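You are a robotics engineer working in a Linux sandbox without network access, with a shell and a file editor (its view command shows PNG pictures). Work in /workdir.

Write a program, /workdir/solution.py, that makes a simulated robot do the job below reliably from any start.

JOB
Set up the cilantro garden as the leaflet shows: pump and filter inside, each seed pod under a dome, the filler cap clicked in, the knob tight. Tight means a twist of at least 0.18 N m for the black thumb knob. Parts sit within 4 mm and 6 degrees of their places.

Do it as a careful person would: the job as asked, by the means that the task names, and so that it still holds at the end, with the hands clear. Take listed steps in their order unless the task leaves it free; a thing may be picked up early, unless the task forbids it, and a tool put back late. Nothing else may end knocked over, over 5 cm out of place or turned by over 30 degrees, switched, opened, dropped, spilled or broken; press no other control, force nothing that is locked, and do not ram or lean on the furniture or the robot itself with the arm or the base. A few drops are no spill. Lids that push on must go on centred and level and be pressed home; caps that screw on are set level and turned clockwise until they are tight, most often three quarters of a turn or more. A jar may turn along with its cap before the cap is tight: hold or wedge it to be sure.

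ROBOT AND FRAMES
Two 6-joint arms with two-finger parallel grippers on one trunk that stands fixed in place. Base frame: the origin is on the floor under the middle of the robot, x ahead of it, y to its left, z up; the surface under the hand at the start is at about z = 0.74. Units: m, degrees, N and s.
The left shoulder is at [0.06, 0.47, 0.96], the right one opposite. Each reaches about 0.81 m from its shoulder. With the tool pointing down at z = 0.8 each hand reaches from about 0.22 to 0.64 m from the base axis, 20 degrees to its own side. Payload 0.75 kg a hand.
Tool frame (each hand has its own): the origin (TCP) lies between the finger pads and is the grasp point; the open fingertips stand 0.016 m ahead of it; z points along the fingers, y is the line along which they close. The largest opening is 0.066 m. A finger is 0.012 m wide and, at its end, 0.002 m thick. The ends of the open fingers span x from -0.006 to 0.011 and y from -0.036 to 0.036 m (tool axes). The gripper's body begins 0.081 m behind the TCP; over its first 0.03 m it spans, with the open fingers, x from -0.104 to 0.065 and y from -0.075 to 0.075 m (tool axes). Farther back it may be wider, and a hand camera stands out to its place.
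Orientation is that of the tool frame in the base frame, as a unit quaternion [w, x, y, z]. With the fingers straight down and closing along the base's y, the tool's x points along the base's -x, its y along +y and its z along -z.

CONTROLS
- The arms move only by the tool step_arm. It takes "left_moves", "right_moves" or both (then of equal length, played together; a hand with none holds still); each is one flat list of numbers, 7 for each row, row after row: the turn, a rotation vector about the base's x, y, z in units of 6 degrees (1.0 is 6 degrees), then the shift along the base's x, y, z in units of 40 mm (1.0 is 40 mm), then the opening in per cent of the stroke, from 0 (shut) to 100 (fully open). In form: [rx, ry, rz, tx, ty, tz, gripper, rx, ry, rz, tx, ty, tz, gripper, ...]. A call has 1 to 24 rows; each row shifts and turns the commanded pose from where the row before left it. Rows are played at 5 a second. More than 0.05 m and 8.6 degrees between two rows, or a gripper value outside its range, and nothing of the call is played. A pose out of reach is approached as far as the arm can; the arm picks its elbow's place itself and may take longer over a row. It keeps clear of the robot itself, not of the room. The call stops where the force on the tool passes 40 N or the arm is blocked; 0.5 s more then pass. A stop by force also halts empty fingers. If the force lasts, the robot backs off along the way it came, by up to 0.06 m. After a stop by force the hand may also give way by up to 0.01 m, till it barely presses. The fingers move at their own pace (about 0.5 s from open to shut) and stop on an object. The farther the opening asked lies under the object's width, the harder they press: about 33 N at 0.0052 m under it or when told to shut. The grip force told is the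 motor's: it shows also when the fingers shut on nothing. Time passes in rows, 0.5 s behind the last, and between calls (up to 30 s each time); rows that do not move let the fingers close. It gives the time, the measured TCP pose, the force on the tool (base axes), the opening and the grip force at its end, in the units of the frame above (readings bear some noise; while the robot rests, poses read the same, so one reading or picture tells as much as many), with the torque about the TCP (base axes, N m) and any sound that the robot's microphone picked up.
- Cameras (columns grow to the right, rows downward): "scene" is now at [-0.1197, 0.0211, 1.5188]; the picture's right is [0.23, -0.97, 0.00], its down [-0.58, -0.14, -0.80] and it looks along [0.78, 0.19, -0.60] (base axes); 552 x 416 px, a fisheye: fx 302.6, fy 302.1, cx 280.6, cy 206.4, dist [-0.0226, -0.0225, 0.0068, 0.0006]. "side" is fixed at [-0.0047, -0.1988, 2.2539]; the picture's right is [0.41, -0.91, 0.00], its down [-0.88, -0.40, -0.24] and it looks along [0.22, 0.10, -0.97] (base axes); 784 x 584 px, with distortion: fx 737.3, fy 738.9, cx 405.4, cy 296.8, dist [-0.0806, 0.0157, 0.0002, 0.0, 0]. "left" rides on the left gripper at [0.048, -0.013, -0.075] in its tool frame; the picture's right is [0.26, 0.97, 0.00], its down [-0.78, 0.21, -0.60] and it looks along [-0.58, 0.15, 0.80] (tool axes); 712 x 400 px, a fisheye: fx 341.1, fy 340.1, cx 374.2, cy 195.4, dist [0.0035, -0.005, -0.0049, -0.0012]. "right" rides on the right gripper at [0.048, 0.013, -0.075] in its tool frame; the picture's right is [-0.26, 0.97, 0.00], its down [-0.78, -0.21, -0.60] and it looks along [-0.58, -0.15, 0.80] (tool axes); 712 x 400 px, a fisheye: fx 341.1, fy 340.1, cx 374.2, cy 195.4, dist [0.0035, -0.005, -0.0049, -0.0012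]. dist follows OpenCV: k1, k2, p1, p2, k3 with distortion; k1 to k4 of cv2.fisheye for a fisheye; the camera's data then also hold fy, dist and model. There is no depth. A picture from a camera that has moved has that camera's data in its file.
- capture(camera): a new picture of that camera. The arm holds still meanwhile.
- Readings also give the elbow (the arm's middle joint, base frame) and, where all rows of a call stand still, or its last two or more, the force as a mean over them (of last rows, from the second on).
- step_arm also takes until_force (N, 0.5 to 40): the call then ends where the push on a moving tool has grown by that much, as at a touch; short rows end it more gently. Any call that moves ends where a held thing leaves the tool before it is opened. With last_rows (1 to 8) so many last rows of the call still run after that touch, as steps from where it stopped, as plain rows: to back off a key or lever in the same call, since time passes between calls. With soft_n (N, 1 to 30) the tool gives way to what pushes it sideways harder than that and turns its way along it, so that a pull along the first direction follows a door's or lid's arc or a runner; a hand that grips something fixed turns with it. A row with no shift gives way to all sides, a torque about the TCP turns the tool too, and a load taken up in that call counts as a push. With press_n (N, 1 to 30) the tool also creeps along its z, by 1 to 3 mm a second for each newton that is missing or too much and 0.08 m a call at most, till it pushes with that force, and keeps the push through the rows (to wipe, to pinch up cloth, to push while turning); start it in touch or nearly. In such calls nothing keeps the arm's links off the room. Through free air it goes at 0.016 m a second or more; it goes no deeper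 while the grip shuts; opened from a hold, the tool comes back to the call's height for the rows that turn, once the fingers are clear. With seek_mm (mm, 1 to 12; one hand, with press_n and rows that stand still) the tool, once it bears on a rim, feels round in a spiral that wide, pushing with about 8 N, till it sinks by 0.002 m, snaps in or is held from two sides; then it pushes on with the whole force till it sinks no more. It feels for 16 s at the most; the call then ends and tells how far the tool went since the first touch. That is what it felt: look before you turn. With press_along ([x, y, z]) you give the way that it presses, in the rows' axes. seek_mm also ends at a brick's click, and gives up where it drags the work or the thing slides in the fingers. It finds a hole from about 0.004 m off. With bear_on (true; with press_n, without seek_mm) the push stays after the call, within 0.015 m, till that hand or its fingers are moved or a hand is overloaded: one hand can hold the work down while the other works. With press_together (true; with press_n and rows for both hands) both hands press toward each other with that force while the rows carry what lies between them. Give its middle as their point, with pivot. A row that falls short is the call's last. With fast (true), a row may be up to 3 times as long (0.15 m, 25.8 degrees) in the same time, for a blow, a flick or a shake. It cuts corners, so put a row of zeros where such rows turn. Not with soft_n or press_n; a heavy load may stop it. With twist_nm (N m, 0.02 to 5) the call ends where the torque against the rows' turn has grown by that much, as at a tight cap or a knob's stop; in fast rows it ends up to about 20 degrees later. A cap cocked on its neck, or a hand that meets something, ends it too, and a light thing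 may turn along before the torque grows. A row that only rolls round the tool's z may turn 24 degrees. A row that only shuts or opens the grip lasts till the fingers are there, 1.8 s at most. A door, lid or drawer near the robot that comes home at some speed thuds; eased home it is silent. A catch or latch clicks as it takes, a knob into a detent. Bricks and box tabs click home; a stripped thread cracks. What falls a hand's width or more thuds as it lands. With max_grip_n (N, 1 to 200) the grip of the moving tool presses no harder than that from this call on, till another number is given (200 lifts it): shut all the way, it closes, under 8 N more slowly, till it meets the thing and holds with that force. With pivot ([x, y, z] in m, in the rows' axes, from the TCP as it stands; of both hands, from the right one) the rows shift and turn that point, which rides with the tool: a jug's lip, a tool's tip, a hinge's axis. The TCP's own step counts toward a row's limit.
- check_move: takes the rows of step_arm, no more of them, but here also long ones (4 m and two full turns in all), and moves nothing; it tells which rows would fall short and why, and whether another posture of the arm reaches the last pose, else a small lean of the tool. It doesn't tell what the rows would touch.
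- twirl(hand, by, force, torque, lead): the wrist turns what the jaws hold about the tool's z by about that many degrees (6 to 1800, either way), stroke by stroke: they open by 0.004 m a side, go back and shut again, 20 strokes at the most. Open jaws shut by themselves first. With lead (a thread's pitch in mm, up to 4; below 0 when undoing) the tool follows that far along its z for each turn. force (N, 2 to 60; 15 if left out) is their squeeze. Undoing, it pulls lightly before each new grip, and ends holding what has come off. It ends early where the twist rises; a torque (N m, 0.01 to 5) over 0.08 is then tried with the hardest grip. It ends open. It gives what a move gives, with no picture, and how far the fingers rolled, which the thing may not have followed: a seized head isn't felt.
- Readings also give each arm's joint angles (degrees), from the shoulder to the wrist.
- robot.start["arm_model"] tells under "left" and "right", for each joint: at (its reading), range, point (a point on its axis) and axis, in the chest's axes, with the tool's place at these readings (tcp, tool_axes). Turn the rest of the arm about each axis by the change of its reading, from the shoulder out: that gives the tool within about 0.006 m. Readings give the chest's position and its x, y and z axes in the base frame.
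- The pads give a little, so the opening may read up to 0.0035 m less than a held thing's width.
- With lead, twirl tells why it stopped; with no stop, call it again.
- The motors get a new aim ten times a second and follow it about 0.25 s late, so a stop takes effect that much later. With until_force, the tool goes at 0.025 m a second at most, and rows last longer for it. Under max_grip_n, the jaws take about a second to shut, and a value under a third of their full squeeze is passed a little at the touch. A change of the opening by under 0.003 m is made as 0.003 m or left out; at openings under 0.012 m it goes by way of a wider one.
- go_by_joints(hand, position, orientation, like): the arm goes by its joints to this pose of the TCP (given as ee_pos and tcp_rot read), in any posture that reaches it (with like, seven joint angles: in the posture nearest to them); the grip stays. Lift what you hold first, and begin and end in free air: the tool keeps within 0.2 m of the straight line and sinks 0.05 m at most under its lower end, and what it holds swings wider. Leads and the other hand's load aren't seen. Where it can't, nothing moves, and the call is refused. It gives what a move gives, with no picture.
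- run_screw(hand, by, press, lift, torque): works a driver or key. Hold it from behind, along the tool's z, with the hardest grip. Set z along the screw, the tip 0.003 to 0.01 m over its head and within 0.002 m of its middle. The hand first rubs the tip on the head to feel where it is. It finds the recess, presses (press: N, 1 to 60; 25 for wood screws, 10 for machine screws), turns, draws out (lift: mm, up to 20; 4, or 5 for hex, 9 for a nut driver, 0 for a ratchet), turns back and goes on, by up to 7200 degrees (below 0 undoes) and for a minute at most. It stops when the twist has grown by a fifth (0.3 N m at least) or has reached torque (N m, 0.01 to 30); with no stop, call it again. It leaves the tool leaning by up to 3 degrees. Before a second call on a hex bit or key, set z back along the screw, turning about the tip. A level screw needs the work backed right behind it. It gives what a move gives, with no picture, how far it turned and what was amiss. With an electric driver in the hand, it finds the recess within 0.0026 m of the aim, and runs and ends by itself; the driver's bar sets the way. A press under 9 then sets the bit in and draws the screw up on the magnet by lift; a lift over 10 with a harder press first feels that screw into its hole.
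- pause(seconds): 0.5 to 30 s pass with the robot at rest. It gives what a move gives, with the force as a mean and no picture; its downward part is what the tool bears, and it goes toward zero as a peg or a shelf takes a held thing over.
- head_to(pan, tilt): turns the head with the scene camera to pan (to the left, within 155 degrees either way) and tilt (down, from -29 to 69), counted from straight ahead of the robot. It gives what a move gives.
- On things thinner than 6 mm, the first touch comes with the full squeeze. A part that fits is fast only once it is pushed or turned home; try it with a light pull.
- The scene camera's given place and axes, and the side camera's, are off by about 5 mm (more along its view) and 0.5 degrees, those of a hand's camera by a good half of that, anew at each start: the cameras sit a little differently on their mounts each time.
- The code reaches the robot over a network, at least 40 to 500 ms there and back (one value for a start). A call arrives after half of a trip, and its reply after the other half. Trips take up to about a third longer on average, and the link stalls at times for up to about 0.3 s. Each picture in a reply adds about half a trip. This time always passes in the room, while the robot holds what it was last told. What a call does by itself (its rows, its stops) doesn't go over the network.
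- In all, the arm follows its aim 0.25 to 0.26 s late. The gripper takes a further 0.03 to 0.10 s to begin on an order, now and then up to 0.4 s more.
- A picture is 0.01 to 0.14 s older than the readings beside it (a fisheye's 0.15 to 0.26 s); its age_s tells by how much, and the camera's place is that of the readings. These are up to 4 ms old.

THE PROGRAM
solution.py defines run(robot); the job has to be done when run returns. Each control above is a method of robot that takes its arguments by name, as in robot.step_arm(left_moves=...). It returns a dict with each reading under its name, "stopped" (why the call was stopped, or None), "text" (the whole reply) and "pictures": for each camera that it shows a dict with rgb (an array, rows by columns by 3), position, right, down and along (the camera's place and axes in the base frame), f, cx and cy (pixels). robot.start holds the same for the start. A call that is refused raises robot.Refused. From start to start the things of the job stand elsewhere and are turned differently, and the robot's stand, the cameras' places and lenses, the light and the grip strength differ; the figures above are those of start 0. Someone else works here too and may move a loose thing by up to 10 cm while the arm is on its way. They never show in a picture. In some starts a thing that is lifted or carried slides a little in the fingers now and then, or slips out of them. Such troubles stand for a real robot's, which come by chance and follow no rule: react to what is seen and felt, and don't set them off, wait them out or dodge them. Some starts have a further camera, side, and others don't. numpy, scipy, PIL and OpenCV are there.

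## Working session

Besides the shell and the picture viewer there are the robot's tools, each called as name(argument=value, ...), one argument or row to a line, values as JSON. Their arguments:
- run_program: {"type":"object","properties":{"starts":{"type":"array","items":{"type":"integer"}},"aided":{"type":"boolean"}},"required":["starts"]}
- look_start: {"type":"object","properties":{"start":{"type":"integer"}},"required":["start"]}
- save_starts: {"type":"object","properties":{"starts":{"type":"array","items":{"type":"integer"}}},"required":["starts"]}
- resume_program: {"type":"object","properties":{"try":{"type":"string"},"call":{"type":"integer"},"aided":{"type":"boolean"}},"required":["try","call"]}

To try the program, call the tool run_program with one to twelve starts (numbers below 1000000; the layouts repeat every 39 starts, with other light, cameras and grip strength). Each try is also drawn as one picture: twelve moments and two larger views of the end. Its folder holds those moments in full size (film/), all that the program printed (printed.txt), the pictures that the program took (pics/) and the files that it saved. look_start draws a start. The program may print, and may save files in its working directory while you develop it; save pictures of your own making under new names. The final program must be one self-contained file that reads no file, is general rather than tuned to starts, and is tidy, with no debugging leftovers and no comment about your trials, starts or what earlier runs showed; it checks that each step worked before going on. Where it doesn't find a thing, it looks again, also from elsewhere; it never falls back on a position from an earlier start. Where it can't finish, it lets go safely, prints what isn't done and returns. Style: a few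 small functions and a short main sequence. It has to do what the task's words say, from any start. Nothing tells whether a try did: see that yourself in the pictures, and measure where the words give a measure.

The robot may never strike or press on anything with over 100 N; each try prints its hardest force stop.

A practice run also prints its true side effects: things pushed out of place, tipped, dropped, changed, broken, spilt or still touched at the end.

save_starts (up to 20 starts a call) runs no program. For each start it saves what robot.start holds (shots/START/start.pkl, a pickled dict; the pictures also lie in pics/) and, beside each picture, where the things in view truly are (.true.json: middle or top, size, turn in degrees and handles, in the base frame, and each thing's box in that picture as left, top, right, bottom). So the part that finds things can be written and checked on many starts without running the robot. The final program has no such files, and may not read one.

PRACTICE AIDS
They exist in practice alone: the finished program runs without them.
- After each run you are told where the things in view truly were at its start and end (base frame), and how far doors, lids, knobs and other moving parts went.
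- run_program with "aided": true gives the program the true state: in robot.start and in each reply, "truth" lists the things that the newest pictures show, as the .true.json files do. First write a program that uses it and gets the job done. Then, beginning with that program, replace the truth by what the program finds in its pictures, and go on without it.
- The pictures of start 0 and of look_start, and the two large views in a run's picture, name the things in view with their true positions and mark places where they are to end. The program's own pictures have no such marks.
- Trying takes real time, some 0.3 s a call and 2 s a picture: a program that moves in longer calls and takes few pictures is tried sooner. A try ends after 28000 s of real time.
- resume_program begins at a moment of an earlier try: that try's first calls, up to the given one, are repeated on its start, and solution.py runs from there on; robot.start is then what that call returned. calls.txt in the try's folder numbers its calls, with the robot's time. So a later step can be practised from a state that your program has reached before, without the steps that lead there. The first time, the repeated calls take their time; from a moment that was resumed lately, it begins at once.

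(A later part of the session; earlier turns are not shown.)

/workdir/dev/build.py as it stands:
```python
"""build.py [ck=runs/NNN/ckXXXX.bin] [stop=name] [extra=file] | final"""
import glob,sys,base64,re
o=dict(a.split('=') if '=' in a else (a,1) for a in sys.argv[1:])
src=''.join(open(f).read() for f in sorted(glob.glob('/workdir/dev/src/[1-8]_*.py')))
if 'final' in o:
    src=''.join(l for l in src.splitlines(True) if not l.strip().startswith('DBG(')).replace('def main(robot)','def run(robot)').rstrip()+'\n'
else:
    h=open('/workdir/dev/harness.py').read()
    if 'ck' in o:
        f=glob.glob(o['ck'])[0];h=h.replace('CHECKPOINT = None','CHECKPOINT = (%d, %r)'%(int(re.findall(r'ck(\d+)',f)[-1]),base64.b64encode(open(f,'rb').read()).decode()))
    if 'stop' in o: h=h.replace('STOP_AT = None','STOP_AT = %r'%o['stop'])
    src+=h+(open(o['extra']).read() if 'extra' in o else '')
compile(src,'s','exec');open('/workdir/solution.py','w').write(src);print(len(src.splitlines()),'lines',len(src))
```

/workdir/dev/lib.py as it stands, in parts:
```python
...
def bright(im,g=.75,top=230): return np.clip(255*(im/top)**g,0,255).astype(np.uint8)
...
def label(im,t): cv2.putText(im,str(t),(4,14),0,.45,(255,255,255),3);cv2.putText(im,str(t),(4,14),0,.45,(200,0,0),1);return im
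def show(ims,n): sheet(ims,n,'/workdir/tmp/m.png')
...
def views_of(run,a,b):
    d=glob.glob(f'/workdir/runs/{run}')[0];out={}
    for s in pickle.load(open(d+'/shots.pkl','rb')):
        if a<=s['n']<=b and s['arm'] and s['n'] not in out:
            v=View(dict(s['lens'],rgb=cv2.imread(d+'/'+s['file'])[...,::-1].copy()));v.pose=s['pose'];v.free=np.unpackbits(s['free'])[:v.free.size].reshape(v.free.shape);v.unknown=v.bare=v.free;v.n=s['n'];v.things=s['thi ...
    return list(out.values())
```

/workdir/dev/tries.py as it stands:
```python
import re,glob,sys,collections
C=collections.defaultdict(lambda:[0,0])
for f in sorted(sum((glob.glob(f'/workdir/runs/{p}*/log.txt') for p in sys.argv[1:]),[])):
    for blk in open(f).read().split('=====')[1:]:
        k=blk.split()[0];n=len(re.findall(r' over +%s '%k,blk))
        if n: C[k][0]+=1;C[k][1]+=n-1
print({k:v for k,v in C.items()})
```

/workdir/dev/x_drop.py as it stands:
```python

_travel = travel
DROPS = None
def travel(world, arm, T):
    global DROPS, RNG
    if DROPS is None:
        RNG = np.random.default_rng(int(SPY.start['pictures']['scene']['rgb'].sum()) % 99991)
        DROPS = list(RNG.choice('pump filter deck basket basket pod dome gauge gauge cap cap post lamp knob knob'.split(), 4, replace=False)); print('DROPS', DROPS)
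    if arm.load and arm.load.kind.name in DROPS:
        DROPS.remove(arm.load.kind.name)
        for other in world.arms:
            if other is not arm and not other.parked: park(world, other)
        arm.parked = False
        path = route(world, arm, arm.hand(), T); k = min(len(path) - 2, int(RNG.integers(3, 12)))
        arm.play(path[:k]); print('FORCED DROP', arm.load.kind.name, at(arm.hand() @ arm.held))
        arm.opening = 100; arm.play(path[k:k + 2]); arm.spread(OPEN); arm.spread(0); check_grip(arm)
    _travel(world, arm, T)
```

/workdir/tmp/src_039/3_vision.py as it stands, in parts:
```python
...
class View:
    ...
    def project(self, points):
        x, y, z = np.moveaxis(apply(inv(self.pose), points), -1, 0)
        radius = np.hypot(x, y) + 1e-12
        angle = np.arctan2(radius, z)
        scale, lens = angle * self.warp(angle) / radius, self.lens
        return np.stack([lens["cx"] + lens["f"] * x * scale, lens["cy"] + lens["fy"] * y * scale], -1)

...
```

```bash
cd /workdir/dev; . ~/.env; cp -r src ../tmp/src_040; python build.py extra=x_drop.py
```

```text
1969 lines 102173
```

run_program(
  starts=[62,65,63,158,162,169,175,159],
  aided=true,
)

```text
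start 62: the program ran to its end; ended at 2640 s after 1224 calls; force stops 0; side effects: none; picture: runs/040_start62/film.png
truly, at the start (base frame, m): garden tank middle [0.428, -0.166, 0.78], turned -90.0 degrees; water pump middle [0.341, 0.271, 0.762], turned -114.0 degrees; blue filter middle [0.222, 0.254, 0.759], turned -108.0 degrees; green deck middle [0.229, -0.114, 0.755], turned -88.0 degrees; net basket middle [0.606, -0.189, 0.762], turned -135.0 degrees; cilantro seed pod middle [0.538, -0.226, 0.764], turned -139.0 degrees; clear dome middle [0.319, -0.591, 0.759], turned -143.0 degrees; net basket middle [0.464, -0.422, 0.762], turned -84.0 degrees; cilantro seed pod middle [0.289, -0.298, 0.764], turned -108.0 degrees; clear dome middle [0.526, -0.539, 0.759], turned 153.0 degrees; net basket middle [0.388, -0.447, 0.762], turned -145.0 degrees; cilantro seed pod middle [0.3, -0.41, 0.764], turned 10.0 degrees; clear dome middle [0.57, -0.297, 0.759], turned -152.0 degrees; net basket middle [0.435, -0.534, 0.762], turned -174.0 degrees; cilantro seed pod middle [0.512, -0.65, 0.764], turned 137.0 degrees; clear dome middle [0.271, -0.504, 0.759], turned -47.0 degrees
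truly, at the end (base frame, m): garden tank middle [0.277, 0.017, 0.78], turned -92.0 degrees; water pump middle [0.262, 0.03, 0.774], turned -92.0 degrees; blue filter middle [0.26, -0.006, 0.771], turned -92.0 degrees; green deck middle [0.277, 0.017, 0.821], turned -92.0 degrees; net basket middle [0.287, 0.076, 0.802], turned -110.0 degrees; cilantro seed pod middle [0.279, -0.1, 0.808], turned -119.0 degrees; clear dome middle [0.288, 0.132, 0.833], turned 62.0 degrees; net basket middle [0.282, -0.043, 0.802], turned -32.0 degrees; cilantro seed pod middle [0.281, -0.044, 0.808], turned -94.0 degrees; clear dome middle [0.278, -0.1, 0.833], turned -147.0 degrees; net basket middle [0.279, -0.099, 0.802], turned -95.0 degrees; cilantro seed pod middle [0.288, 0.133, 0.808], turned -87.0 degrees; clear dome middle [0.281, -0.044, 0.833], turned -172.0 degrees; net basket middle [0.289, 0.132, 0.802], turned 12.0 degrees; cilantro seed pod middle [0.286, 0.076, 0.808], turned -126.0 degrees; clear dome middle [0.286, 0.075, 0.833], turned -112.0 degrees

start 65: the program ran to its end; ended at 1505 s after 860 calls; force stops 0; side effects: none; picture: runs/040_start65/film.png
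truly, at the start (base frame, m): garden tank middle [0.455, -0.017, 0.78], turned -97.0 degrees; water pump middle [0.234, 0.263, 0.762], turned -105.0 degrees; blue filter middle [0.621, -0.009, 0.759], turned 0.0 degrees; green deck middle [0.28, -0.013, 0.755], turned -89.0 degrees; net basket middle [0.376, -0.431, 0.762], turned 118.0 degrees; cilantro seed pod middle [0.365, -0.272, 0.764], turned 151.0 degrees; clear dome middle [0.254, -0.311, 0.759], turned 88.0 degrees; net basket middle [0.501, -0.435, 0.762], turned 152.0 degrees; cilantro seed pod middle [0.606, -0.267, 0.764], turned 79.0 degrees; clear dome middle [0.503, -0.234, 0.759], turned -164.0 degrees; net basket middle [0.59, -0.09, 0.762], turned 7.0 degrees; cilantro seed pod middle [0.316, -0.203, 0.764], turned -96.0 degrees; clear dome middle [0.449, -0.333, 0.759], turned 19.0 degrees; net basket middle [0.618, -0.174, 0.762], turned 37.0 degrees; cilantro seed pod middle [0.346, -0.351, 0.764], turned 129.0 degrees; clear dome middle [0.557, -0.344, 0.759], turned 155.0 degrees
truly, at the end (base frame, m): garden tank middle [0.294, 0.031, 0.78], turned -95.0 degrees; water pump middle [0.28, 0.044, 0.774], turned -95.0 degrees; blue filter middle [0.277, 0.009, 0.771], turned 86.0 degrees; green deck middle [0.293, 0.031, 0.821], turned -95.0 degrees; net basket middle [0.29, -0.086, 0.802], turned 155.0 degrees; cilantro seed pod middle [0.296, -0.03, 0.808], turned 155.0 degrees; clear dome middle [0.295, -0.031, 0.833], turned 126.0 degrees; net basket middle [0.311, 0.145, 0.802], turned -51.0 degrees; cilantro seed pod middle [0.311, 0.145, 0.808], turned 163.0 degrees; clear dome middle [0.29, -0.087, 0.833], turned -140.0 degrees; net basket middle [0.306, 0.09, 0.802], turned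 91.0 degrees; cilantro seed pod middle [0.307, 0.09, 0.808], turned 87.0 degrees; clear dome middle [0.311, 0.144, 0.833], turned 2.0 degrees; net basket middle [0.295, -0.031, 0.802], turned 66.0 degrees; cilantro seed pod middle [0.291, -0.087, 0.808], turned 153.0 degrees; clear dome middle [0.421, -0.088, 0.759], turned -57.0 degrees

start 63: the program ran to its end; ended at 1638 s after 873 calls; force stops 0; side effects: none; picture: runs/040_start63/film.png
truly, at the start (base frame, m): garden tank middle [0.509, 0.109, 0.78], turned -93.0 degrees; water pump middle [0.273, 0.35, 0.762], turned -137.0 degrees; blue filter middle [0.266, 0.412, 0.759], turned 44.0 degrees; green deck middle [0.323, 0.042, 0.755], turned 75.0 degrees; net basket middle [0.465, -0.274, 0.762], turned 37.0 degrees; cilantro seed pod middle [0.548, -0.154, 0.764], turned -93.0 degrees; clear dome middle [0.254, -0.312, 0.759], turned 129.0 degrees; net basket middle [0.466, -0.112, 0.762], turned 30.0 degrees; cilantro seed pod middle [0.671, 0.144, 0.764], turned -33.0 degrees; clear dome middle [0.263, -0.227, 0.759], turned -147.0 degrees; net basket middle [0.458, -0.188, 0.762], turned -81.0 degrees; cilantro seed pod middle [0.676, -0.051, 0.764], turned 163.0 degrees; clear dome middle [0.381, -0.458, 0.759], turned 35.0 degrees; net basket middle [0.57, -0.349, 0.762], turned 139.0 degrees; cilantro seed pod middle [0.393, -0.338, 0.764], turned 52.0 degrees; clear dome middle [0.389, -0.238, 0.759], turned 9.0 degrees
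truly, at the end (base frame, m): garden tank middle [0.323, 0.035, 0.78], turned -89.0 degrees; water pump middle [0.307, 0.047, 0.774], turned -89.0 degrees; blue filter middle [0.308, 0.011, 0.771], turned -89.0 degrees; green deck middle [0.323, 0.035, 0.821], turned -89.0 degrees; net basket middle [0.332, -0.025, 0.802], turned 71.0 degrees; cilantro seed pod middle [0.329, 0.151, 0.808], turned -51.0 degrees; clear dome middle [0.329, 0.097, 0.833], turned 75.0 degrees; net basket middle [0.329, 0.151, 0.802], turned -15.0 degrees; cilantro seed pod middle [0.332, -0.025, 0.808], turned -50.0 degrees; clear dome middle [0.331, -0.025, 0.833], turned -99.0 degrees; net basket middle [0.332, -0.081, 0.802], turned -74.0 degrees; cilantro seed pod middle [0.329, 0.096, 0.808], turned -127.0 degrees; clear dome middle [0.329, 0.151, 0.833], turned -174.0 degrees; net basket middle [0.329, 0.096, 0.802], turned 103.0 degrees; cilantro seed pod middle [0.332, -0.082, 0.808], turned 69.0 degrees; clear dome middle [0.333, -0.082, 0.833], turned 42.0 degrees

start 158: the program ran to its end; ended at 2128 s after 1055 calls; force stops 0; side effects: none; picture: runs/040_start158/film.png
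truly, at the start (base frame, m): garden tank middle [0.59, 0.084, 0.78], turned 97.0 degrees; water pump middle [0.406, 0.168, 0.762], turned 151.0 degrees; blue filter middle [0.294, 0.364, 0.759], turned 95.0 degrees; green deck middle [0.301, 0.114, 0.755], turned -88.0 degrees; net basket middle [0.483, -0.367, 0.762], turned -166.0 degrees; cilantro seed pod middle [0.534, -0.442, 0.764], turned -130.0 degrees; clear dome middle [0.627, -0.169, 0.759], turned 68.0 degrees; net basket middle [0.556, -0.364, 0.762], turned 65.0 degrees; cilantro seed pod middle [0.658, -0.245, 0.764], turned 80.0 degrees; clear dome middle [0.524, -0.238, 0.759], turned 145.0 degrees; net basket middle [0.331, -0.108, 0.762], turned -127.0 degrees; cilantro seed pod middle [0.248, -0.126, 0.764], turned -78.0 degrees; clear dome middle [0.337, -0.334, 0.759], turned 48.0 degrees; net basket middle [0.447, -0.135, 0.762], turned 56.0 degrees; cilantro seed pod middle [0.552, -0.164, 0.764], turned 17.0 degrees; clear dome middle [0.408, 0.039, 0.759], turned -8.0 degrees
truly, at the end (base frame, m): garden tank middle [0.313, 0.028, 0.78], turned 90.0 degrees; water pump middle [0.328, 0.016, 0.774], turned 91.0 degrees; blue filter middle [0.327, 0.052, 0.771], turned 90.0 degrees; green deck middle [0.313, 0.028, 0.821], turned 90.0 degrees; net basket middle [0.304, -0.088, 0.802], turned -142.0 degrees; cilantro seed pod middle [0.305, 0.144, 0.808], turned 10.0 degrees; clear dome middle [0.304, -0.032, 0.833], turned 97.0 degrees; net basket middle [0.305, 0.088, 0.802], turned -120.0 degrees; cilantro seed pod middle [0.303, -0.032, 0.808], turned 116.0 degrees; clear dome middle [0.304, 0.144, 0.833], turned 144.0 degrees; net basket middle [0.304, -0.032, 0.802], turned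 -121.0 degrees; cilantro seed pod middle [0.305, -0.088, 0.808], turned -100.0 degrees; clear dome middle [0.305, 0.088, 0.833], turned -27.0 degrees; net basket middle [0.304, 0.144, 0.802], turned 45.0 degrees; cilantro seed pod middle [0.305, 0.089, 0.808], turned 18.0 degrees; clear dome middle [0.304, -0.089, 0.833], turned 65.0 degrees

start 162: the program ran to its end; ended at 1636 s after 781 calls; force stops 0; side effects: herb deck on the floor; picture: runs/040_start162/film.png
truly, at the start (base frame, m): garden tank middle [0.613, 0.088, 0.78], turned 87.0 degrees; water pump middle [0.321, 0.383, 0.762], turned 113.0 degrees; blue filter middle [0.493, 0.187, 0.759], turned -118.0 degrees; green deck middle [0.344, 0.164, 0.755], turned -91.0 degrees; net basket middle [0.586, -0.18, 0.762], turned -86.0 degrees; cilantro seed pod middle [0.294, -0.358, 0.764], turned 51.0 degrees; clear dome middle [0.387, -0.038, 0.759], turned 17.0 degrees; net basket middle [0.62, -0.12, 0.762], turned -176.0 degrees; cilantro seed pod middle [0.345, -0.297, 0.764], turned 44.0 degrees; clear dome middle [0.459, -0.223, 0.759], turned 138.0 degrees; net basket middle [0.476, -0.464, 0.762], turned -174.0 degrees; cilantro seed pod middle [0.548, -0.266, 0.764], turned 85.0 degrees; clear dome middle [0.658, -0.201, 0.759], turned -174.0 degrees; net basket middle [0.541, -0.384, 0.762], turned -30.0 degrees; cilantro seed pod middle [0.36, -0.195, 0.764], turned -148.0 degrees; clear dome middle [0.386, -0.12, 0.759], turned -70.0 degrees
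truly, at the end (base frame, m): garden tank middle [0.613, 0.088, 0.78], turned 87.0 degrees; water pump middle [0.436, 0.109, 0.762], turned 112.0 degrees; blue filter middle [0.493, 0.187, 0.759], turned -118.0 degrees; green deck middle [0.469, 0.044, 0.015], turned -38.0 degrees; net basket middle [0.586, -0.18, 0.762], turned -86.0 degrees; cilantro seed pod middle [0.294, -0.358, 0.764], turned 51.0 degrees; clear dome middle [0.387, -0.038, 0.759], turned 17.0 degrees; net basket middle [0.62, -0.12, 0.762], turned -176.0 degrees; cilantro seed pod middle [0.345, -0.297, 0.764], turned 44.0 degrees; clear dome middle [0.459, -0.223, 0.759], turned 138.0 degrees; net basket middle [0.476, -0.464, 0.762], turned -174.0 degrees; cilantro seed pod middle [0.548, -0.266, 0.764], turned 85.0 degrees; clear dome middle [0.658, -0.201, 0.759], turned -174.0 degrees; net basket middle [0.541, -0.384, 0.762], turned -30.0 degrees; cilantro seed pod middle [0.36, -0.195, 0.764], turned -148.0 degrees; clear dome middle [0.386, -0.12, 0.759], turned -70.0 degrees

start 169: the program ran to its end; ended at 1839 s after 971 calls; force stops 0; side effects: none; picture: runs/040_start169/film.png
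truly, at the start (base frame, m): garden tank middle [0.605, 0.091, 0.78], turned 17.0 degrees; water pump middle [0.395, 0.322, 0.762], turned 109.0 degrees; blue filter middle [0.288, 0.324, 0.759], turned 70.0 degrees; green deck middle [0.357, 0.08, 0.755], turned -90.0 degrees; net basket middle [0.634, -0.203, 0.762], turned 141.0 degrees; cilantro seed pod middle [0.548, -0.232, 0.764], turned 18.0 degrees; clear dome middle [0.488, -0.339, 0.759], turned -63.0 degrees; net basket middle [0.445, -0.172, 0.762], turned 13.0 degrees; cilantro seed pod middle [0.332, -0.114, 0.764], turned -2.0 degrees; clear dome middle [0.543, -0.148, 0.759], turned 101.0 degrees; net basket middle [0.672, -0.054, 0.762], turned -157.0 degrees; cilantro seed pod middle [0.49, -0.428, 0.764], turned -149.0 degrees; clear dome middle [0.382, -0.295, 0.759], turned 118.0 degrees; net basket middle [0.615, -0.318, 0.762], turned -32.0 degrees; cilantro seed pod middle [0.552, -0.313, 0.764], turned 80.0 degrees; clear dome middle [0.323, -0.19, 0.759], turned 142.0 degrees
truly, at the end (base frame, m): garden tank middle [0.308, 0.032, 0.78], turned 95.0 degrees; water pump middle [0.323, 0.022, 0.774], turned 96.0 degrees; blue filter middle [0.32, 0.058, 0.771], turned -85.0 degrees; green deck middle [0.308, 0.032, 0.821], turned 95.0 degrees; net basket middle [0.294, 0.091, 0.802], turned 158.0 degrees; cilantro seed pod middle [0.305, -0.029, 0.808], turned 34.0 degrees; clear dome middle [0.29, 0.145, 0.833], turned -55.0 degrees; net basket middle [0.309, -0.085, 0.802], turned 26.0 degrees; cilantro seed pod middle [0.295, 0.09, 0.808], turned -102.0 degrees; clear dome middle [0.306, -0.029, 0.833], turned 61.0 degrees; net basket middle [0.306, -0.029, 0.802], turned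 -71.0 degrees; cilantro seed pod middle [0.29, 0.145, 0.808], turned 5.0 degrees; clear dome middle [0.31, -0.086, 0.833], turned 152.0 degrees; net basket middle [0.29, 0.146, 0.802], turned 80.0 degrees; cilantro seed pod middle [0.308, -0.085, 0.808], turned 111.0 degrees; clear dome middle [0.295, 0.091, 0.833], turned 104.0 degrees

start 175: the program ran to its end; ended at 1951 s after 987 calls; force stops 0; side effects: none; picture: runs/040_start175/film.png
truly, at the start (base frame, m): garden tank middle [0.455, -0.087, 0.78], turned -85.0 degrees; water pump middle [0.659, -0.064, 0.762], turned -143.0 degrees; blue filter middle [0.522, 0.136, 0.759], turned 5.0 degrees; green deck middle [0.292, -0.104, 0.755], turned -90.0 degrees; net basket middle [0.268, -0.542, 0.762], turned 9.0 degrees; cilantro seed pod middle [0.512, -0.413, 0.764], turned -46.0 degrees; clear dome middle [0.247, -0.325, 0.759], turned -159.0 degrees; net basket middle [0.448, -0.31, 0.762], turned 38.0 degrees; cilantro seed pod middle [0.579, -0.166, 0.764], turned -16.0 degrees; clear dome middle [0.42, -0.565, 0.759], turned -91.0 degrees; net basket middle [0.301, -0.435, 0.762], turned 156.0 degrees; cilantro seed pod middle [0.493, -0.495, 0.764], turned -58.0 degrees; clear dome middle [0.582, -0.493, 0.759], turned -41.0 degrees; net basket middle [0.582, -0.297, 0.762], turned 81.0 degrees; cilantro seed pod middle [0.585, -0.353, 0.764], turned -174.0 degrees; clear dome middle [0.34, -0.325, 0.759], turned 86.0 degrees
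truly, at the end (base frame, m): garden tank middle [0.307, 0.028, 0.78], turned -83.0 degrees; water pump middle [0.291, 0.038, 0.774], turned -83.0 degrees; blue filter middle [0.295, 0.002, 0.771], turned 96.0 degrees; green deck middle [0.306, 0.028, 0.821], turned -83.0 degrees; net basket middle [0.307, 0.088, 0.802], turned -132.0 degrees; cilantro seed pod middle [0.321, -0.03, 0.808], turned -6.0 degrees; clear dome middle [0.307, 0.087, 0.833], turned 148.0 degrees; net basket middle [0.328, -0.086, 0.802], turned 64.0 degrees; cilantro seed pod middle [0.307, 0.089, 0.808], turned 17.0 degrees; clear dome middle [0.322, -0.03, 0.833], turned -14.0 degrees; net basket middle [0.301, 0.145, 0.802], turned 65.0 degrees; cilantro seed pod middle [0.328, -0.086, 0.808], turned 1.0 degrees; clear dome middle [0.327, -0.087, 0.833], turned 11.0 degrees; net basket middle [0.321, -0.03, 0.802], turned 109.0 degrees; cilantro seed pod middle [0.301, 0.144, 0.808], turned -72.0 degrees; clear dome middle [0.301, 0.144, 0.833], turned 66.0 degrees

start 159: the program ran to its end; ended at 3043 s after 1435 calls; force stops 0; side effects: herb gauge on the floor; picture: runs/040_start159/film.png
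truly, at the start (base frame, m): garden tank middle [0.621, -0.083, 0.78], turned -171.0 degrees; water pump middle [0.446, 0.06, 0.762], turned -176.0 degrees; blue filter middle [0.357, 0.156, 0.759], turned -42.0 degrees; green deck middle [0.354, -0.133, 0.755], turned -95.0 degrees; net basket middle [0.533, -0.218, 0.762], turned 45.0 degrees; cilantro seed pod middle [0.47, -0.241, 0.764], turned 148.0 degrees; clear dome middle [0.6, -0.378, 0.759], turned 48.0 degrees; net basket middle [0.331, -0.366, 0.762], turned 161.0 degrees; cilantro seed pod middle [0.251, -0.327, 0.764], turned -14.0 degrees; clear dome middle [0.491, -0.348, 0.759], turned 8.0 degrees; net basket middle [0.591, -0.289, 0.762], turned 159.0 degrees; cilantro seed pod middle [0.5, -0.45, 0.764], turned 62.0 degrees; clear dome middle [0.416, -0.407, 0.759], turned -91.0 degrees; net basket middle [0.5, -0.519, 0.762], turned 45.0 degrees; cilantro seed pod middle [0.578, -0.641, 0.764], turned -131.0 degrees; clear dome middle [0.411, -0.519, 0.759], turned -45.0 degrees
truly, at the end (base frame, m): garden tank middle [0.305, 0.034, 0.78], turned 85.0 degrees; water pump middle [0.319, 0.021, 0.774], turned 86.0 degrees; blue filter middle [0.322, 0.057, 0.771], turned -94.0 degrees; green deck middle [0.304, 0.034, 0.821], turned 85.0 degrees; net basket middle [0.286, -0.082, 0.802], turned 70.0 degrees; cilantro seed pod middle [0.286, -0.081, 0.808], turned 168.0 degrees; clear dome middle [0.432, -0.09, 0.759], turned -94.0 degrees; net basket middle [0.305, 0.15, 0.802], turned 70.0 degrees; cilantro seed pod middle [0.301, 0.094, 0.808], turned -168.0 degrees; clear dome middle [0.3, 0.093, 0.833], turned -179.0 degrees; net basket middle [0.291, -0.026, 0.802], turned -162.0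 degrees; cilantro seed pod middle [0.306, 0.15, 0.808], turned -152.0 degrees; clear dome middle [0.286, -0.081, 0.833], turned -42.0 degrees; net basket middle [0.301, 0.094, 0.802], turned -104.0 degrees; cilantro seed pod middle [0.291, -0.026, 0.808], turned -46.0 degrees; clear dome middle [0.304, 0.15, 0.833], turned 125.0 degrees
```

```bash
cd /workdir/dev; for d in ../runs/040_start*; do echo "== ${d##*/}"; grep -E 'DROP|Trouble|Stopped|Not done|set up|Traceback|not clear|^END' $d/log.txt | grep -v 'raise\|run_path' | sed 's/Trouble: the //; s/np.str_//g' | uniq -c | cut -c5-110; done
```

```text
== 040_start158
  1 DROPS [('pod'), ('knob'), ('lamp'), ('gauge')]
  1 FORCED DROP knob <418 335 794 y15 l1>
  1 knob slipped out of the fingers
  1 FORCED DROP pod <330 -183 779 y-15 l0>
  1 pod slipped out of the fingers
  1 FORCED DROP gauge <398 212 871 y-30 l4>
  1 gauge slipped out of the fingers
  6 Trouble: there is no way to move the gauge
  1 1052  2114 error   Traceback (most recent call last):
  1 Stopped: there is no way to move the gauge
  1 Not done: gauge, cap, post, lamp, knob, tightening the knob
  1 END call 1055 clock 2128 real time 3832 cpu 518
== 040_start159
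  1 DROPS [('gauge'), ('cap'), ('pump'), ('lamp')]
  1 FORCED DROP gauge <336 151 801 y3 l0>
  1 gauge slipped out of the fingers
  1 FORCED DROP cap <437 307 807 y22 l0>
  1 cap slipped out of the fingers
  1 FORCED DROP pump <458 159 806 y-29 l5>
  1 pump slipped out of the fingers
  1 deck lies askew in the fingers
  1 dome slipped out of the fingers
  2 dome is not where it was
  1 fingers missed the dome
  4 dome had to be tipped over
  1 1433  3038 error   Traceback (most recent call last):
  1 Stopped: the dome had to be tipped over
  1 Not done: dome, gauge, cap, post, lamp, knob, tightening the knob
  1 END call 1435 clock 3043 real time 5629 cpu 835
== 040_start162
  1 DROPS [('deck'), ('lamp'), ('dome'), ('cap')]
  1 FORCED DROP deck <182 26 866 y-91 l1>
  1 deck slipped out of the fingers
  3 pump can't be brought to its place
  1 pump is not where it was
  2 pump can't be brought to its place
  1  779  1631 error   Traceback (most recent call last):
  1 Stopped: the pump can't be brought to its place
  1 Not done: pump, filter, deck, basket, basket, basket, basket, pod, pod, pod, pod, dome, dome, dome, do
  1 END call 781 clock 1636 real time 2379 cpu 521
== 040_start169
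  1 DROPS [('filter'), ('gauge'), ('basket'), ('deck')]
  1 FORCED DROP deck <360 80 867 y-90 l0>
  1 deck slipped out of the fingers
  1 FORCED DROP filter <330 89 827 y93 l1>
  1 filter slipped out of the fingers
  1 filter had to be tipped over
  1 FORCED DROP basket <447 -171 861 y-0 l1>
  1 basket slipped out of the fingers
  1 FORCED DROP gauge <602 288 884 y-1 l2>
  1 gauge slipped out of the fingers
  1 The garden is set up.
  1 END call 971 clock 1839 real time 3844 cpu 313
== 040_start175
  1 DROPS [('dome'), ('pump'), ('pod'), ('post')]
  1 FORCED DROP post <458 334 820 y-46 l96>
  1 post slipped out of the fingers
  1 FORCED DROP pump <561 -97 790 y64 l6>
  1 pump slipped out of the fingers
  1 FORCED DROP pod <510 -412 850 y0 l0>
  1 pod slipped out of the fingers
  1 FORCED DROP dome <417 -567 778 y-3 l0>
  1 dome slipped out of the fingers
  1 cap did not go in
  1 lamp did not go in
  1 The garden is set up.
  1 END call 987 clock 1950 real time 4095 cpu 260
== 040_start62
  1 DROPS [('basket'), ('knob'), ('dome'), ('gauge')]
  1 FORCED DROP knob <335 290 827 y31 l1>
  1 knob slipped out of the fingers
  1 FORCED DROP basket <462 -385 851 y7 l0>
  1 basket slipped out of the fingers
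  1 FORCED DROP dome <521 -388 873 y23 l0>
  1 dome slipped out of the fingers
  1 FORCED DROP gauge <364 135 896 y-3 l1>
  1 gauge slipped out of the fingers
  1 gauge is not where it was
  3 Trouble: a gauge is missing
  1 The garden is set up.
  1 END call 1224 clock 2639 real time 4606 cpu 450
== 040_start63
  1 DROPS [('basket'), ('post'), ('pump'), ('lamp')]
  1 FORCED DROP pump <273 351 844 y43 l0>
  1 pump slipped out of the fingers
  1 FORCED DROP basket <486 -185 852 y23 l0>
  1 basket slipped out of the fingers
  1 basket had to be tipped over
  1 FORCED DROP post <475 479 957 y-13 l91>
  1 post slipped out of the fingers
  1 FORCED DROP lamp <518 300 791 y45 l2>
  1 lamp slipped out of the fingers
  1 The garden is set up.
  1 END call 873 clock 1637 real time 3282 cpu 234
== 040_start65
  1 DROPS [('pod'), ('gauge'), ('dome'), ('lamp')]
  1 FORCED DROP pod <313 -111 848 y8 l0>
  1 pod slipped out of the fingers
  1 pod is not where it was
  1 pod did not go in
  1 FORCED DROP dome <516 -241 874 y10 l1>
  1 dome slipped out of the fingers
  7 dome had to be tipped over
  1  858  1500 error   Traceback (most recent call last):
  1 Stopped: the dome had to be tipped over
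  1 Not done: dome, gauge, cap, post, lamp, knob, tightening the knob
  1 END call 860 clock 1505 real time 2645 cpu 338
```

```bash
cd /workdir/dev; . ~/.env; python build.py final; grep -A400 'FORCED DROP gauge' ../runs/040_start158/log.txt | grep -v 'route\|locate' | cut -c1-190 | head -16; echo; grep -A400 'FORCED DROP dome' ../runs/040_start65/log.txt | grep 'found\|aside\|Trouble' | cut -c1-130 | head -14; echo;  grep -B6 -A400 'dome slipped' ../runs/040_start159/log.txt | grep 'found\|aside\|Trouble\|call\|grip\|plan' | cut -c1-150 | head -36
```

```text
1827 lines 93339
FORCED DROP gauge <398 212 871 y-30 l4>
   call 599 step_arm ['heard: thud'] {'heard': 'thud'}
Trouble: the gauge slipped out of the fingers
 612  1014 strays  ['3.7 <325 212 748 y15 l84>']
 622  1035 strays  ['2.3 <324 217 748 y16 l84>']
 633  1056 strays  ['2.3 <324 217 748 y16 l84>']
 643  1075 strays  ['3.8 <329 212 748 y15 l84>']
 653  1097 strays  ['3.8 <329 212 748 y15 l84>']
 663  1124 strays  ['3.8 <329 212 748 y15 l84>', '2.7 <337 203 795 y0 l180>', '2.6 <347 151 748 y-163 l84>']
 663  1124 found   gauge <337 203 795 y0 l180> 2.70
 673  1150 strays  ['2.6 <374 206 748 y-82 l84>', '2.2 <333 201 795 y0 l180>']
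 673  1150 found   gauge <374 206 748 y-82 l84> 2.63
 673  1150 map     22 things
 673  1150 step    ===== gauge cpu 229
 673  1150 plan    gauge <376 206 748 y-83 l84> cost 1000.0 None
Trouble: there is no way to move the gauge

Trouble: the dome slipped out of the fingers
 513   841 found   dome <549 -319 740 y0 l0> 13.63
 522   860 found   dome <541 -318 778 y0 l180> 9.65
 592   983 aside   dome <543 -317 778 y3 l180> <432 -125 776 y96 l125> right
Trouble: the dome had to be tipped over
 623  1036 found   dome <431 -88 778 y-0 l180> 10.47
 632  1059 found   dome <431 -88 778 y-0 l180> 9.45
 632  1059 aside   dome <431 -88 778 y1 l180> <432 -125 776 y92 l125> right
Trouble: the dome had to be tipped over
 665  1121 found   dome <433 -86 778 y0 l180> 11.19
 674  1142 found   dome <433 -86 778 y-0 l180> 9.23
 674  1142 aside   dome <433 -86 778 y1 l180> <432 -125 776 y91 l125> right
Trouble: the dome had to be tipped over
 707  1204 found   dome <434 -87 778 y0 l180> 10.80

 787  1467 plan    dome <596 -383 740 y-0 l0> cost 1.7 ('right', '<591 -378 765 y-45 l160>', 0.0475)
 794  1479 grip    dome right gap 45.8 grip 12.5 [1.7 -0.1 -0.5 | -0.1 -0.3 -0.5]
   call 796 step_arm ['heard: thud', 'stopped in row 6 (right hand): the held thing left the tool; the commanded pose is now the measured one'] {'hear
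Trouble: the dome slipped out of the fingers
 807  1505 found   dome <600 -414 740 y-0 l0> 5.51
 869  1684 found   dome <603 -429 764 y-159 l90> 7.19
 879  1713 found   dome <598 -415 778 y0 l180> 3.39
 879  1713 plan    dome <488 -352 740 y2 l0> cost 1.7 ('right', '<493 -347 765 y-133 l160>', 0.0475)
 886  1744 grip    dome right gap 45.5 grip 13.6 [-1.5 -0.9 -0.7 | -0.3 0.4 -0.2]
 900  1772 plan    dome <598 -413 778 y-1 l180> cost 1000.0 None
 900  1772 aside   dome <598 -413 778 y-1 l180> <432 -125 776 y88 l125> right
Trouble: the dome is not where it was
 915  1808 found   dome <599 530 764 y177 l90> 2.66
 925  1829 found   dome <349 533 764 y-157 l90> 2.94
 976  1948 plan    dome <346 535 764 y-154 l90> cost 5.5 ('left', '<338 556 773 y133 l128>', 0.0475)
Trouble: the dome is not where it was
1021  2060 found   dome <608 -417 740 y0 l0> 3.29
1031  2086 found   dome <599 -414 740 y0 l0> 4.19
1050  2139 plan    dome <599 -419 740 y-0 l0> cost 0.8 ('right', '<596 -417 767 y-30 l180>', 0.0475)
1061  2171 grip    dome right gap 2.8 grip 14.9 [2.9 -0.4 4.2 | 0.1 -0.5 -0.4]
Trouble: the fingers missed the dome
1074  2196 found   dome <612 -395 778 y-0 l180> 15.18
1083  2215 found   dome <612 -395 778 y0 l180> 13.94
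1135  2340 plan    dome <612 -396 778 y-0 l180> cost 1000.0 None
1135  2340 aside   dome <612 -396 778 y-0 l180> <428 -121 776 y90 l125> right
1143  2369 grip    dome right gap 45.1 grip 13.0 [0.4 -0.4 0.3 | -0.0 0.2 -0.2]
Trouble: the dome had to be tipped over
1165  2403 found   dome <428 -82 778 y0 l180> 14.05
1174  2423 found   dome <429 -83 778 y-0 l180> 12.74
1226  2549 plan    dome <429 -82 778 y-1 l180> cost 1000.0 None
1226  2549 aside   dome <429 -82 778 y-1 l180> <432 -125 776 y89 l125> right
1234  2576 grip    dome right gap 45.8 grip 12.7 [-0.9 1.0 -0.8 | 0.3 0.1 -0.2]
Trouble: the dome had to be tipped over
1257  2618 found   dome <433 -88 778 y-0 l180> 14.10
1266  2636 found   dome <433 -88 778 y-0 l180> 12.37
1318  2766 plan    dome <433 -88 778 y-1 l180> cost 1000.0 None
```

```bash
cd /workdir/dev; . ~/.env; grep -A700 'FORCED DROP gauge' ../runs/040_start62/log.txt | grep 'found\|aside\|Trouble\|call\|grip\|plan\|step' | cut -c1-130 | head -24; echo; grep -B45 'cap did not go in' ../runs/040_start175/log.txt | grep -v 'route\|locate' | cut -c1-160 | head -24
```

```text
   call 641 step_arm ['heard: thud'] {'heard': 'thud'}
Trouble: the gauge slipped out of the fingers
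 706  1397 found   gauge <399 131 795 y-0 l180> 4.26
 716  1428 found   gauge <397 131 795 y0 l180> 2.64
 716  1428 step    ===== gauge cpu 239
 716  1428 plan    gauge <399 131 795 y0 l180> cost 1000.0 None
 716  1428 aside   gauge <399 131 795 y0 l180> <437 113 781 y-134 l125> left
Trouble: the gauge is not where it was
 785  1612 found   gauge <399 131 795 y-0 l180> 3.92
 795  1644 step    ===== gauge cpu 294
Trouble: a gauge is missing
 850  1787 step    ===== gauge cpu 329
Trouble: a gauge is missing
 904  1929 found   gauge <392 132 795 y0 l180> 2.91
 914  1958 step    ===== gauge cpu 370
Trouble: a gauge is missing
 969  2103 found   gauge <444 135 748 y-86 l84> 2.88
 979  2131 found   gauge <351 136 748 y85 l84> 4.79
 979  2131 step    ===== gauge cpu 413
 979  2131 plan    gauge <351 137 748 y83 l84> cost 1000.0 None
 979  2131 aside   gauge <351 137 748 y83 l84> <400 132 740 y83 l0> left
 987  2155 grip    gauge left gap 22.6 grip 33.2 [0.0 -0.4 1.2 | -0.0 0.3 -0.4]
 999  2175 plan    gauge <399 130 740 y-22 l0> cost 2.1 ('left', '<402 129 797 y158 l180>', 0.024)
1007  2192 grip    gauge left gap 22.3 grip 32.8 [-0.5 -0.4 -0.8 | 0.0 0.4 -0.2]

 583  1155 in      dome to home (1.3 -2.0 2.6 | -0.1 -0.0 -0.6) to aim (1.3 -2.0 -1.4 | -0.1 -0.0 -0.6) gap 47.5 F [ 1.7  3.3 -0.8] 
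 584  1157 in      dome to home (1.5 -1.8 -0.4 | 0.1 0.3 -0.7) to aim (1.5 -1.8 -1.4 | 0.1 0.3 -0.7) gap 47.5 F [-1.21 -1.45  3.67] 
 589  1162 seat    dome (1.9 0.2 0.3 | 3.2 0.5 -0.2) 2.2
 589  1162 step    ===== gauge cpu 193
 589  1162 plan    gauge <343 371 740 y31 l0> cost 2.1 ('left', '<344 369 797 y121 l180>', 0.024)
 597  1178 grip    gauge left gap 22.4 grip 31.2 [0.3 0.7 -0.4 | 0.3 -0.0 -0.3]
 602  1188 hold    gauge share 0.72 [-0.1 0.1 -0.1 | 0.1 0.1 -0.0]
 603  1192 over    gauge to home (0.9 -3.1 45.0 | -15.6 -4.2 0.5) to aim (0.1 -0.1 -1.3 | -0.1 -0.1 0.5) gap 22.4 F [-0.8 -0.4 -0.1] 
 604  1195 in      gauge to home (-0.8 0.7 35.3 | -0.1 0.2 -0.3) to aim (-0.8 0.7 0.3 | -0.1 0.2 -0.3) gap 22.4 F [ 0.6 -1.5  1.2] 
 606  1199 in      gauge to home (-1.0 0.9 5.0 | 0.2 0.2 -0.4) to aim (-1.0 0.9 -0.0 | 0.2 0.2 -0.4) gap 22.4 F [ 0.9  -1.89  1.62] 
 611  1205 seat    gauge (0.1 -0.7 0.7 | -0.9 -0.3 -0.1) 0.7
 611  1205 step    ===== cap cpu 197
 611  1205 plan    cap <590 141 740 y1 l0> cost 3.6 ('left', '<587 147 764 y-59 l160>', 0.028)
 622  1230 grip    cap left gap 27.5 grip 31.4 [0.0 1.3 -1.8 | 0.3 -0.1 0.1]
 626  1238 hold    cap share 0.87 [-0.0 -0.8 0.1 | 0.3 0.1 0.0]
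 630  1243 over    cap to home (-2.7 1.8 12.7 | 7.3 7.2 -0.0) to aim (-1.2 0.2 0.6 | 0.2 0.1 -0.0) gap 27.5 F [ 1.4 -2.7 -1. ] 
 631  1247 in      cap to home (1.8 -5.2 8.8 | -0.5 -1.1 -0.4) to aim (1.8 -5.2 7.6 | -0.5 -1.1 -0.4) gap 27.5 F [ 0.9 -5.   2.2] 
 634  1249 hold    cap share 0.93 [-0.0 0.2 0.0 | 0.5 0.0 0.0]
 638  1256 over    cap to home (-1.3 1.1 11.6 | 7.0 7.0 -0.2) to aim (0.4 -0.6 -0.3 | -0.1 -0.1 -0.2) gap 27.5 F [ 1.6 -2.9 -2. ] 
 639  1259 in      cap to home (1.6 -6.1 8.8 | -0.8 -1.1 -0.4) to aim (1.6 -6.1 7.6 | -0.8 -1.1 -0.4) gap 27.5 F [ 1.9 -6.6  1.5] 
 642  1261 hold    cap share 0.94 [-0.0 0.2 -0.2 | 0.5 0.0 -0.0]
 645  1266 over    cap to home (-0.5 2.1 10.9 | 10.0 0.2 0.1) to aim (-0.5 -0.4 -1.0 | 0.0 0.3 0.1) gap 27.5 F [ 0.2 -0.2  0.8] 
 646  1269 in      cap to home (0.2 -5.6 8.8 | -0.6 -1.0 -0.4) to aim (0.2 -5.6 7.6 | -0.6 -1.0 -0.4) gap 27.3 F [ 2.6 -4.6  1.4] 
 649  1272 hold    cap share 0.89 [-0.0 0.0 -0.1 | 0.2 0.0 0.0]
```

```bash
cd /workdir/dev; . ~/.env; cat > t28.py <<'E'
from lib import *
ims=[]
for run,a,b,p in [('040_start158',600,622,(350,205,748)),('040_start158',663,673,(350,205,748)),('040_start62',706,719,(385,135,748)),('040_start159',797,807,(600,-414,760)),('040_start159',869,879,(600,-414,760))]:
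    for v in views_of(run,a,b)[:4 if '62' in run else 3 if a!=600 else 5]:
        c=v.project(np.array(p)/1e3);im=cv2.getRectSubPix(v.rgb,(170,150),tuple(map(float,c)))
        ims.append(label(cv2.resize(bright(im,.7,220),None,fx=1.5,fy=1.5,interpolation=cv2.INTER_CUBIC),run[4:]+' %d'%v.n))
show(ims,6)
E
python t28.py
```

```text
(no output)
```

View /workdir/tmp/m.png

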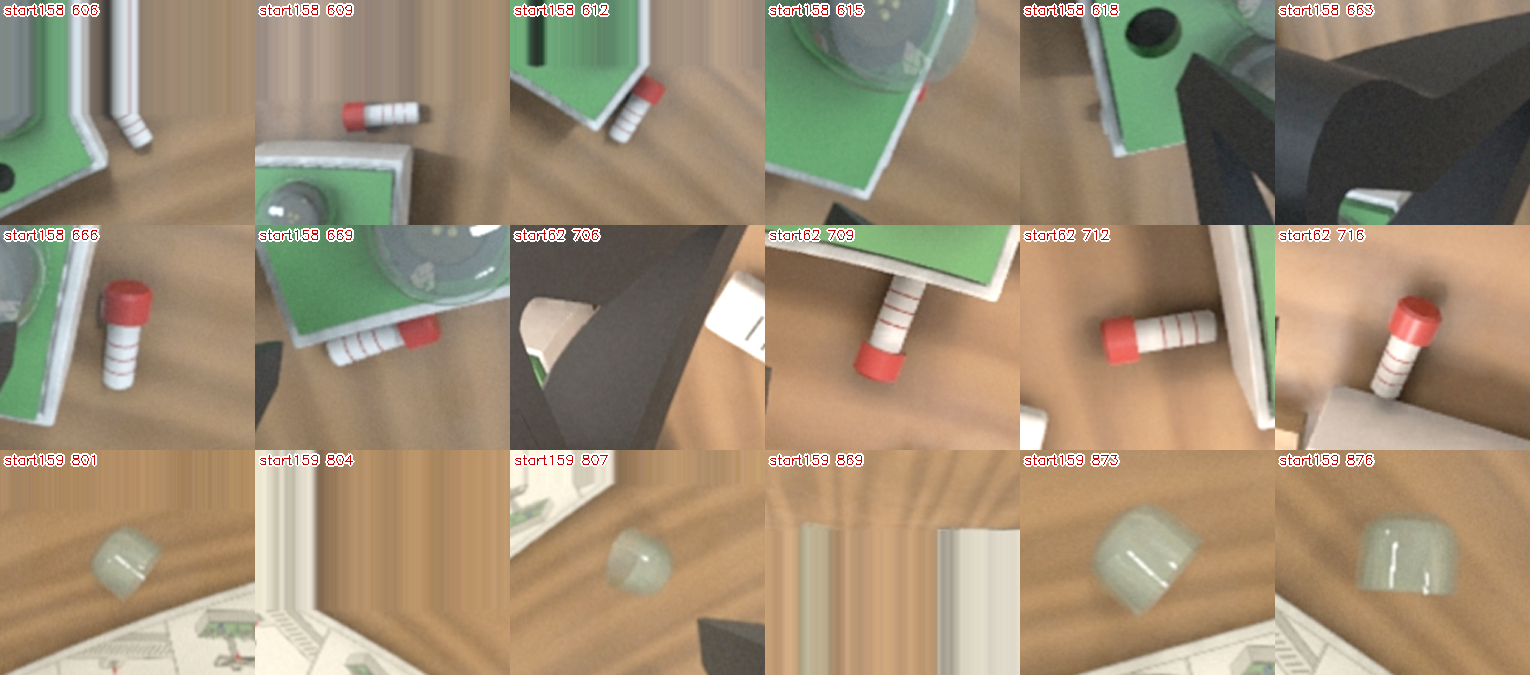

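```bash
cd /workdir/dev; . ~/.env; grep -A30 'cap did not go in' ../runs/040_start175/log.txt | grep 'cap' | cut -c1-160 | head -12; for d in ../runs/03[79]_start* ../runs/040*; do echo -n "${d##*_start}:"; grep -c 'over    cap' $d/log.txt | tr '\n' ' '; done; echo; grep 'plan    cap' ../runs/03[79]_start*/log.txt ../runs/040*/log.txt | sed 's/.*start\([0-9]*\).*cost \([0-9.]*\).*<\(.*\)>.*/\1:\2<\3>/' | tr '\n' ' '; echo; grep -B60 'lamp did not go in' ../runs/040_start175/log.txt | grep ' in  \|top of\|locate  post' | cut -c1-150 | head -16; python tries.py 040 | tail -12; python sh.py 040_start175 626 634 s=2 c=640x500
```

```text
Trouble: the cap did not go in
 673  1320 hold    cap share 0.93 [1.0 1.8 -0.4 | 0.7 -0.3 -0.0]
 681  1332 step    ===== cap cpu 212
 681  1332 plan    cap <505 202 740 y-60 l0> cost 2.2 ('left', '<507 207 765 y-105 l170>', 0.028)
 684  1336 locate  cap share 0.94 [0.1 -0.2 0.5 | 0.0 0.0 -0.0]
 689  1344 grip    cap left gap 27.3 grip 31.3 [-1.4 0.3 -0.8 | 0.2 -0.0 -0.1]
 694  1359 hold    cap share 0.73 [-0.4 0.1 0.3 | 0.0 -0.1 -0.0]
 698  1364 over    cap to home (0.9 -1.7 13.2 | -5.2 -8.3 -0.0) to aim (-0.9 -0.6 1.3 | -0.2 0.3 0.0) gap 27.3 F [ 0.1 -1.9  0.9] 
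 699  1368 in      cap to home (-0.0 -0.8 2.9 | -0.2 -0.2 0.4) to aim (-0.0 -0.8 1.7 | -0.2 -0.2 0.4) gap 27.3 F [ 0.3 -0.4  9.2] 
 700  1371 in      cap to home (0.5 -0.5 0.7 | -0.3 0.0 0.3) to aim (0.5 -0.5 0.7 | -0.3 0.0 0.3) gap 27.3 F [ 0.21 -1.01 32.49] 
 706  1380 locate  cap share 0.85 [3.2 1.0 2.2 | 0.1 1.5 -0.2]
 706  1380 seat    cap (-0.4 -0.1 2.2 | -1.4 0.2 -0.2) 2.2
118:1 15:1 17:1 20:1 21:1 22:1 51:1 52:1 53:1 55:1 58:1 89:1 117:1 119:1 123:1 125:2 126:1 127:1 23:0 24:1 25:1 26:0 61:1 94:1 158:0 159:0 162:0 169:1 175:7 62:1 63:1 65:0 
118:2.1<434 345 766 y151 l180> 15:2.2<271 428 765 y165 l170> 17:2.2<324 323 765 y-180 l170> 20:2.1<397 351 766 y-120 l180> 21:2.2<315 512 765 y-165 l170> 22:2.2<441 349 765 y-151 l170> 51:2.2<400 421 766 y-150 l180> 52:2.1<467 239 766 y-180 l180> 53:2.4<308 228 765 y-121 l170> 55:2.2<387 397 765 y-104 l170> 58:3.6<587 147 764 y-59 l160> 89:2.1<336 288 766 y180 l180> 117:2.2<445 406 765 y-151 l170> 119:2.1<400 377 766 y134 l180> 123:2.2<352 542 765 y-178 l170> 125:2.2<364 525 765 y-179 l170> 126:2.2<254 252 765 y-165 l170> 127:2.2<293 286 765 y-180 l170> 24:2.2<377 336 766 y-165 l180> 25:2.2<367 434 765 y-179 l170> 61:2.1<440 352 766 y-150 l180> 94:2.2<388 397 765 y-106 l170> 169:2.1<467 239 766 y179 l180> 175:3.6<587 147 764 y-59 l160> 175:2.2<507 207 765 y-105 l170> 62:2.2<388 425 765 y-104 l170> 63:2.2<379 338 765 y-149 l170> 
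 730  1431 locate  post share 0.93 [-0.0 -0.1 -0.2 | 0.1 -0.0 -0.1]
 744  1459 in      post to home (0.8 -0.6 28.7 | 0.4 0.1 0.0) to aim (0.8 -0.6 -3.3 | 0.4 0.1 0.0) gap 25.1 F [ 0.   1.7 -0.4] 
 746  1464 in      post to home (1.4 -0.8 -0.7 | -0.3 -0.1 -0.5) to aim (1.4 -0.8 -0.7 | -0.3 -0.1 -0.5) gap 25.1 F [ 0.04 -1.03  9.27] 
 752  1471 locate  post share 0.85 [2.3 -0.1 -2.1 | -0.0 -0.5 -1.0]
 767  1502 locate  post share 0.58 [0.1 -0.2 -0.3 | -0.3 0.0 0.2]
 772  1510 in      lamp to home (-0.4 0.2 23.8 | 0.0 0.2 0.0) to aim (-0.4 0.2 0.8 | 0.0 0.2 0.0) gap 43.3 F [-0.2 -0.6 -0.4] 
 774  1517 in      lamp to home (0.9 0.9 15.5 | 0.5 -0.5 -0.1) to aim (0.9 0.9 6.5 | 0.5 -0.5 -0.1) gap 43.3 F [-0.49  0.98  7.96] 
 780  1525 locate  post share 0.56 [0.3 -0.7 -0.2 | -0.5 0.1 0.2]
 783  1532 in      lamp to home (-0.6 -1.4 22.4 | -0.2 -0.1 -0.1) to aim (-0.6 -1.4 -0.6 | -0.2 -0.1 -0.1) gap 43.3 F [ 1.7 -5.2 -1.5] 
 785  1538 in      lamp to home (-0.2 -0.8 15.3 | 0.1 -0.9 0.2) to aim (-0.2 -0.8 6.3 | 0.1 -0.9 0.2) gap 43.3 F [-1.16  1.94  7.2 ] 
 791  1546 locate  post share 0.54 [0.2 0.3 -0.2 | -0.1 0.1 -0.2]
 797  1556 in      lamp to home (-0.8 -0.4 21.9 | 0.1 0.0 0.2) to aim (-0.8 -0.4 -1.1 | 0.1 0.0 0.2) gap 43.3 F [ 2.4 -5.5 -1.1] 
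 799  1563 in      lamp to home (-0.3 1.1 15.1 | 0.5 -0.9 0.2) to aim (-0.3 1.1 6.1 | 0.5 -0.9 0.2) gap 43.3 F [ 1.65 -2.39 11.35] 
 805  1571 locate  post share 0.56 [0.5 0.6 0.2 | 0.0 -0.1 -0.3]
 811  1581 in      lamp to home (-1.8 0.5 22.1 | 0.1 0.5 -0.1) to aim (-1.8 0.5 -0.9 | 0.1 0.5 -0.1) gap 43.3 F [ 0.6  0.3 -1.7] 
 813  1588 in      lamp to home (0.8 1.2 14.6 | 0.5 -0.8 -0.3) to aim (0.8 1.2 5.6 | 0.5 -0.8 -0.3) gap 43.3 F [ 1.04 -1.64 11.69] 
{'pump': [7, 1], 'filter': [7, 0], 'deck': [8, 9], 'basket': [28, 0], 'pod': [29, 5], 'dome': [26, 1], 'gauge': [4, 0], 'cap': [5, 5], 'post': [4, 0], 'lamp': [5, 8], 'knob': [4, 0]}
```

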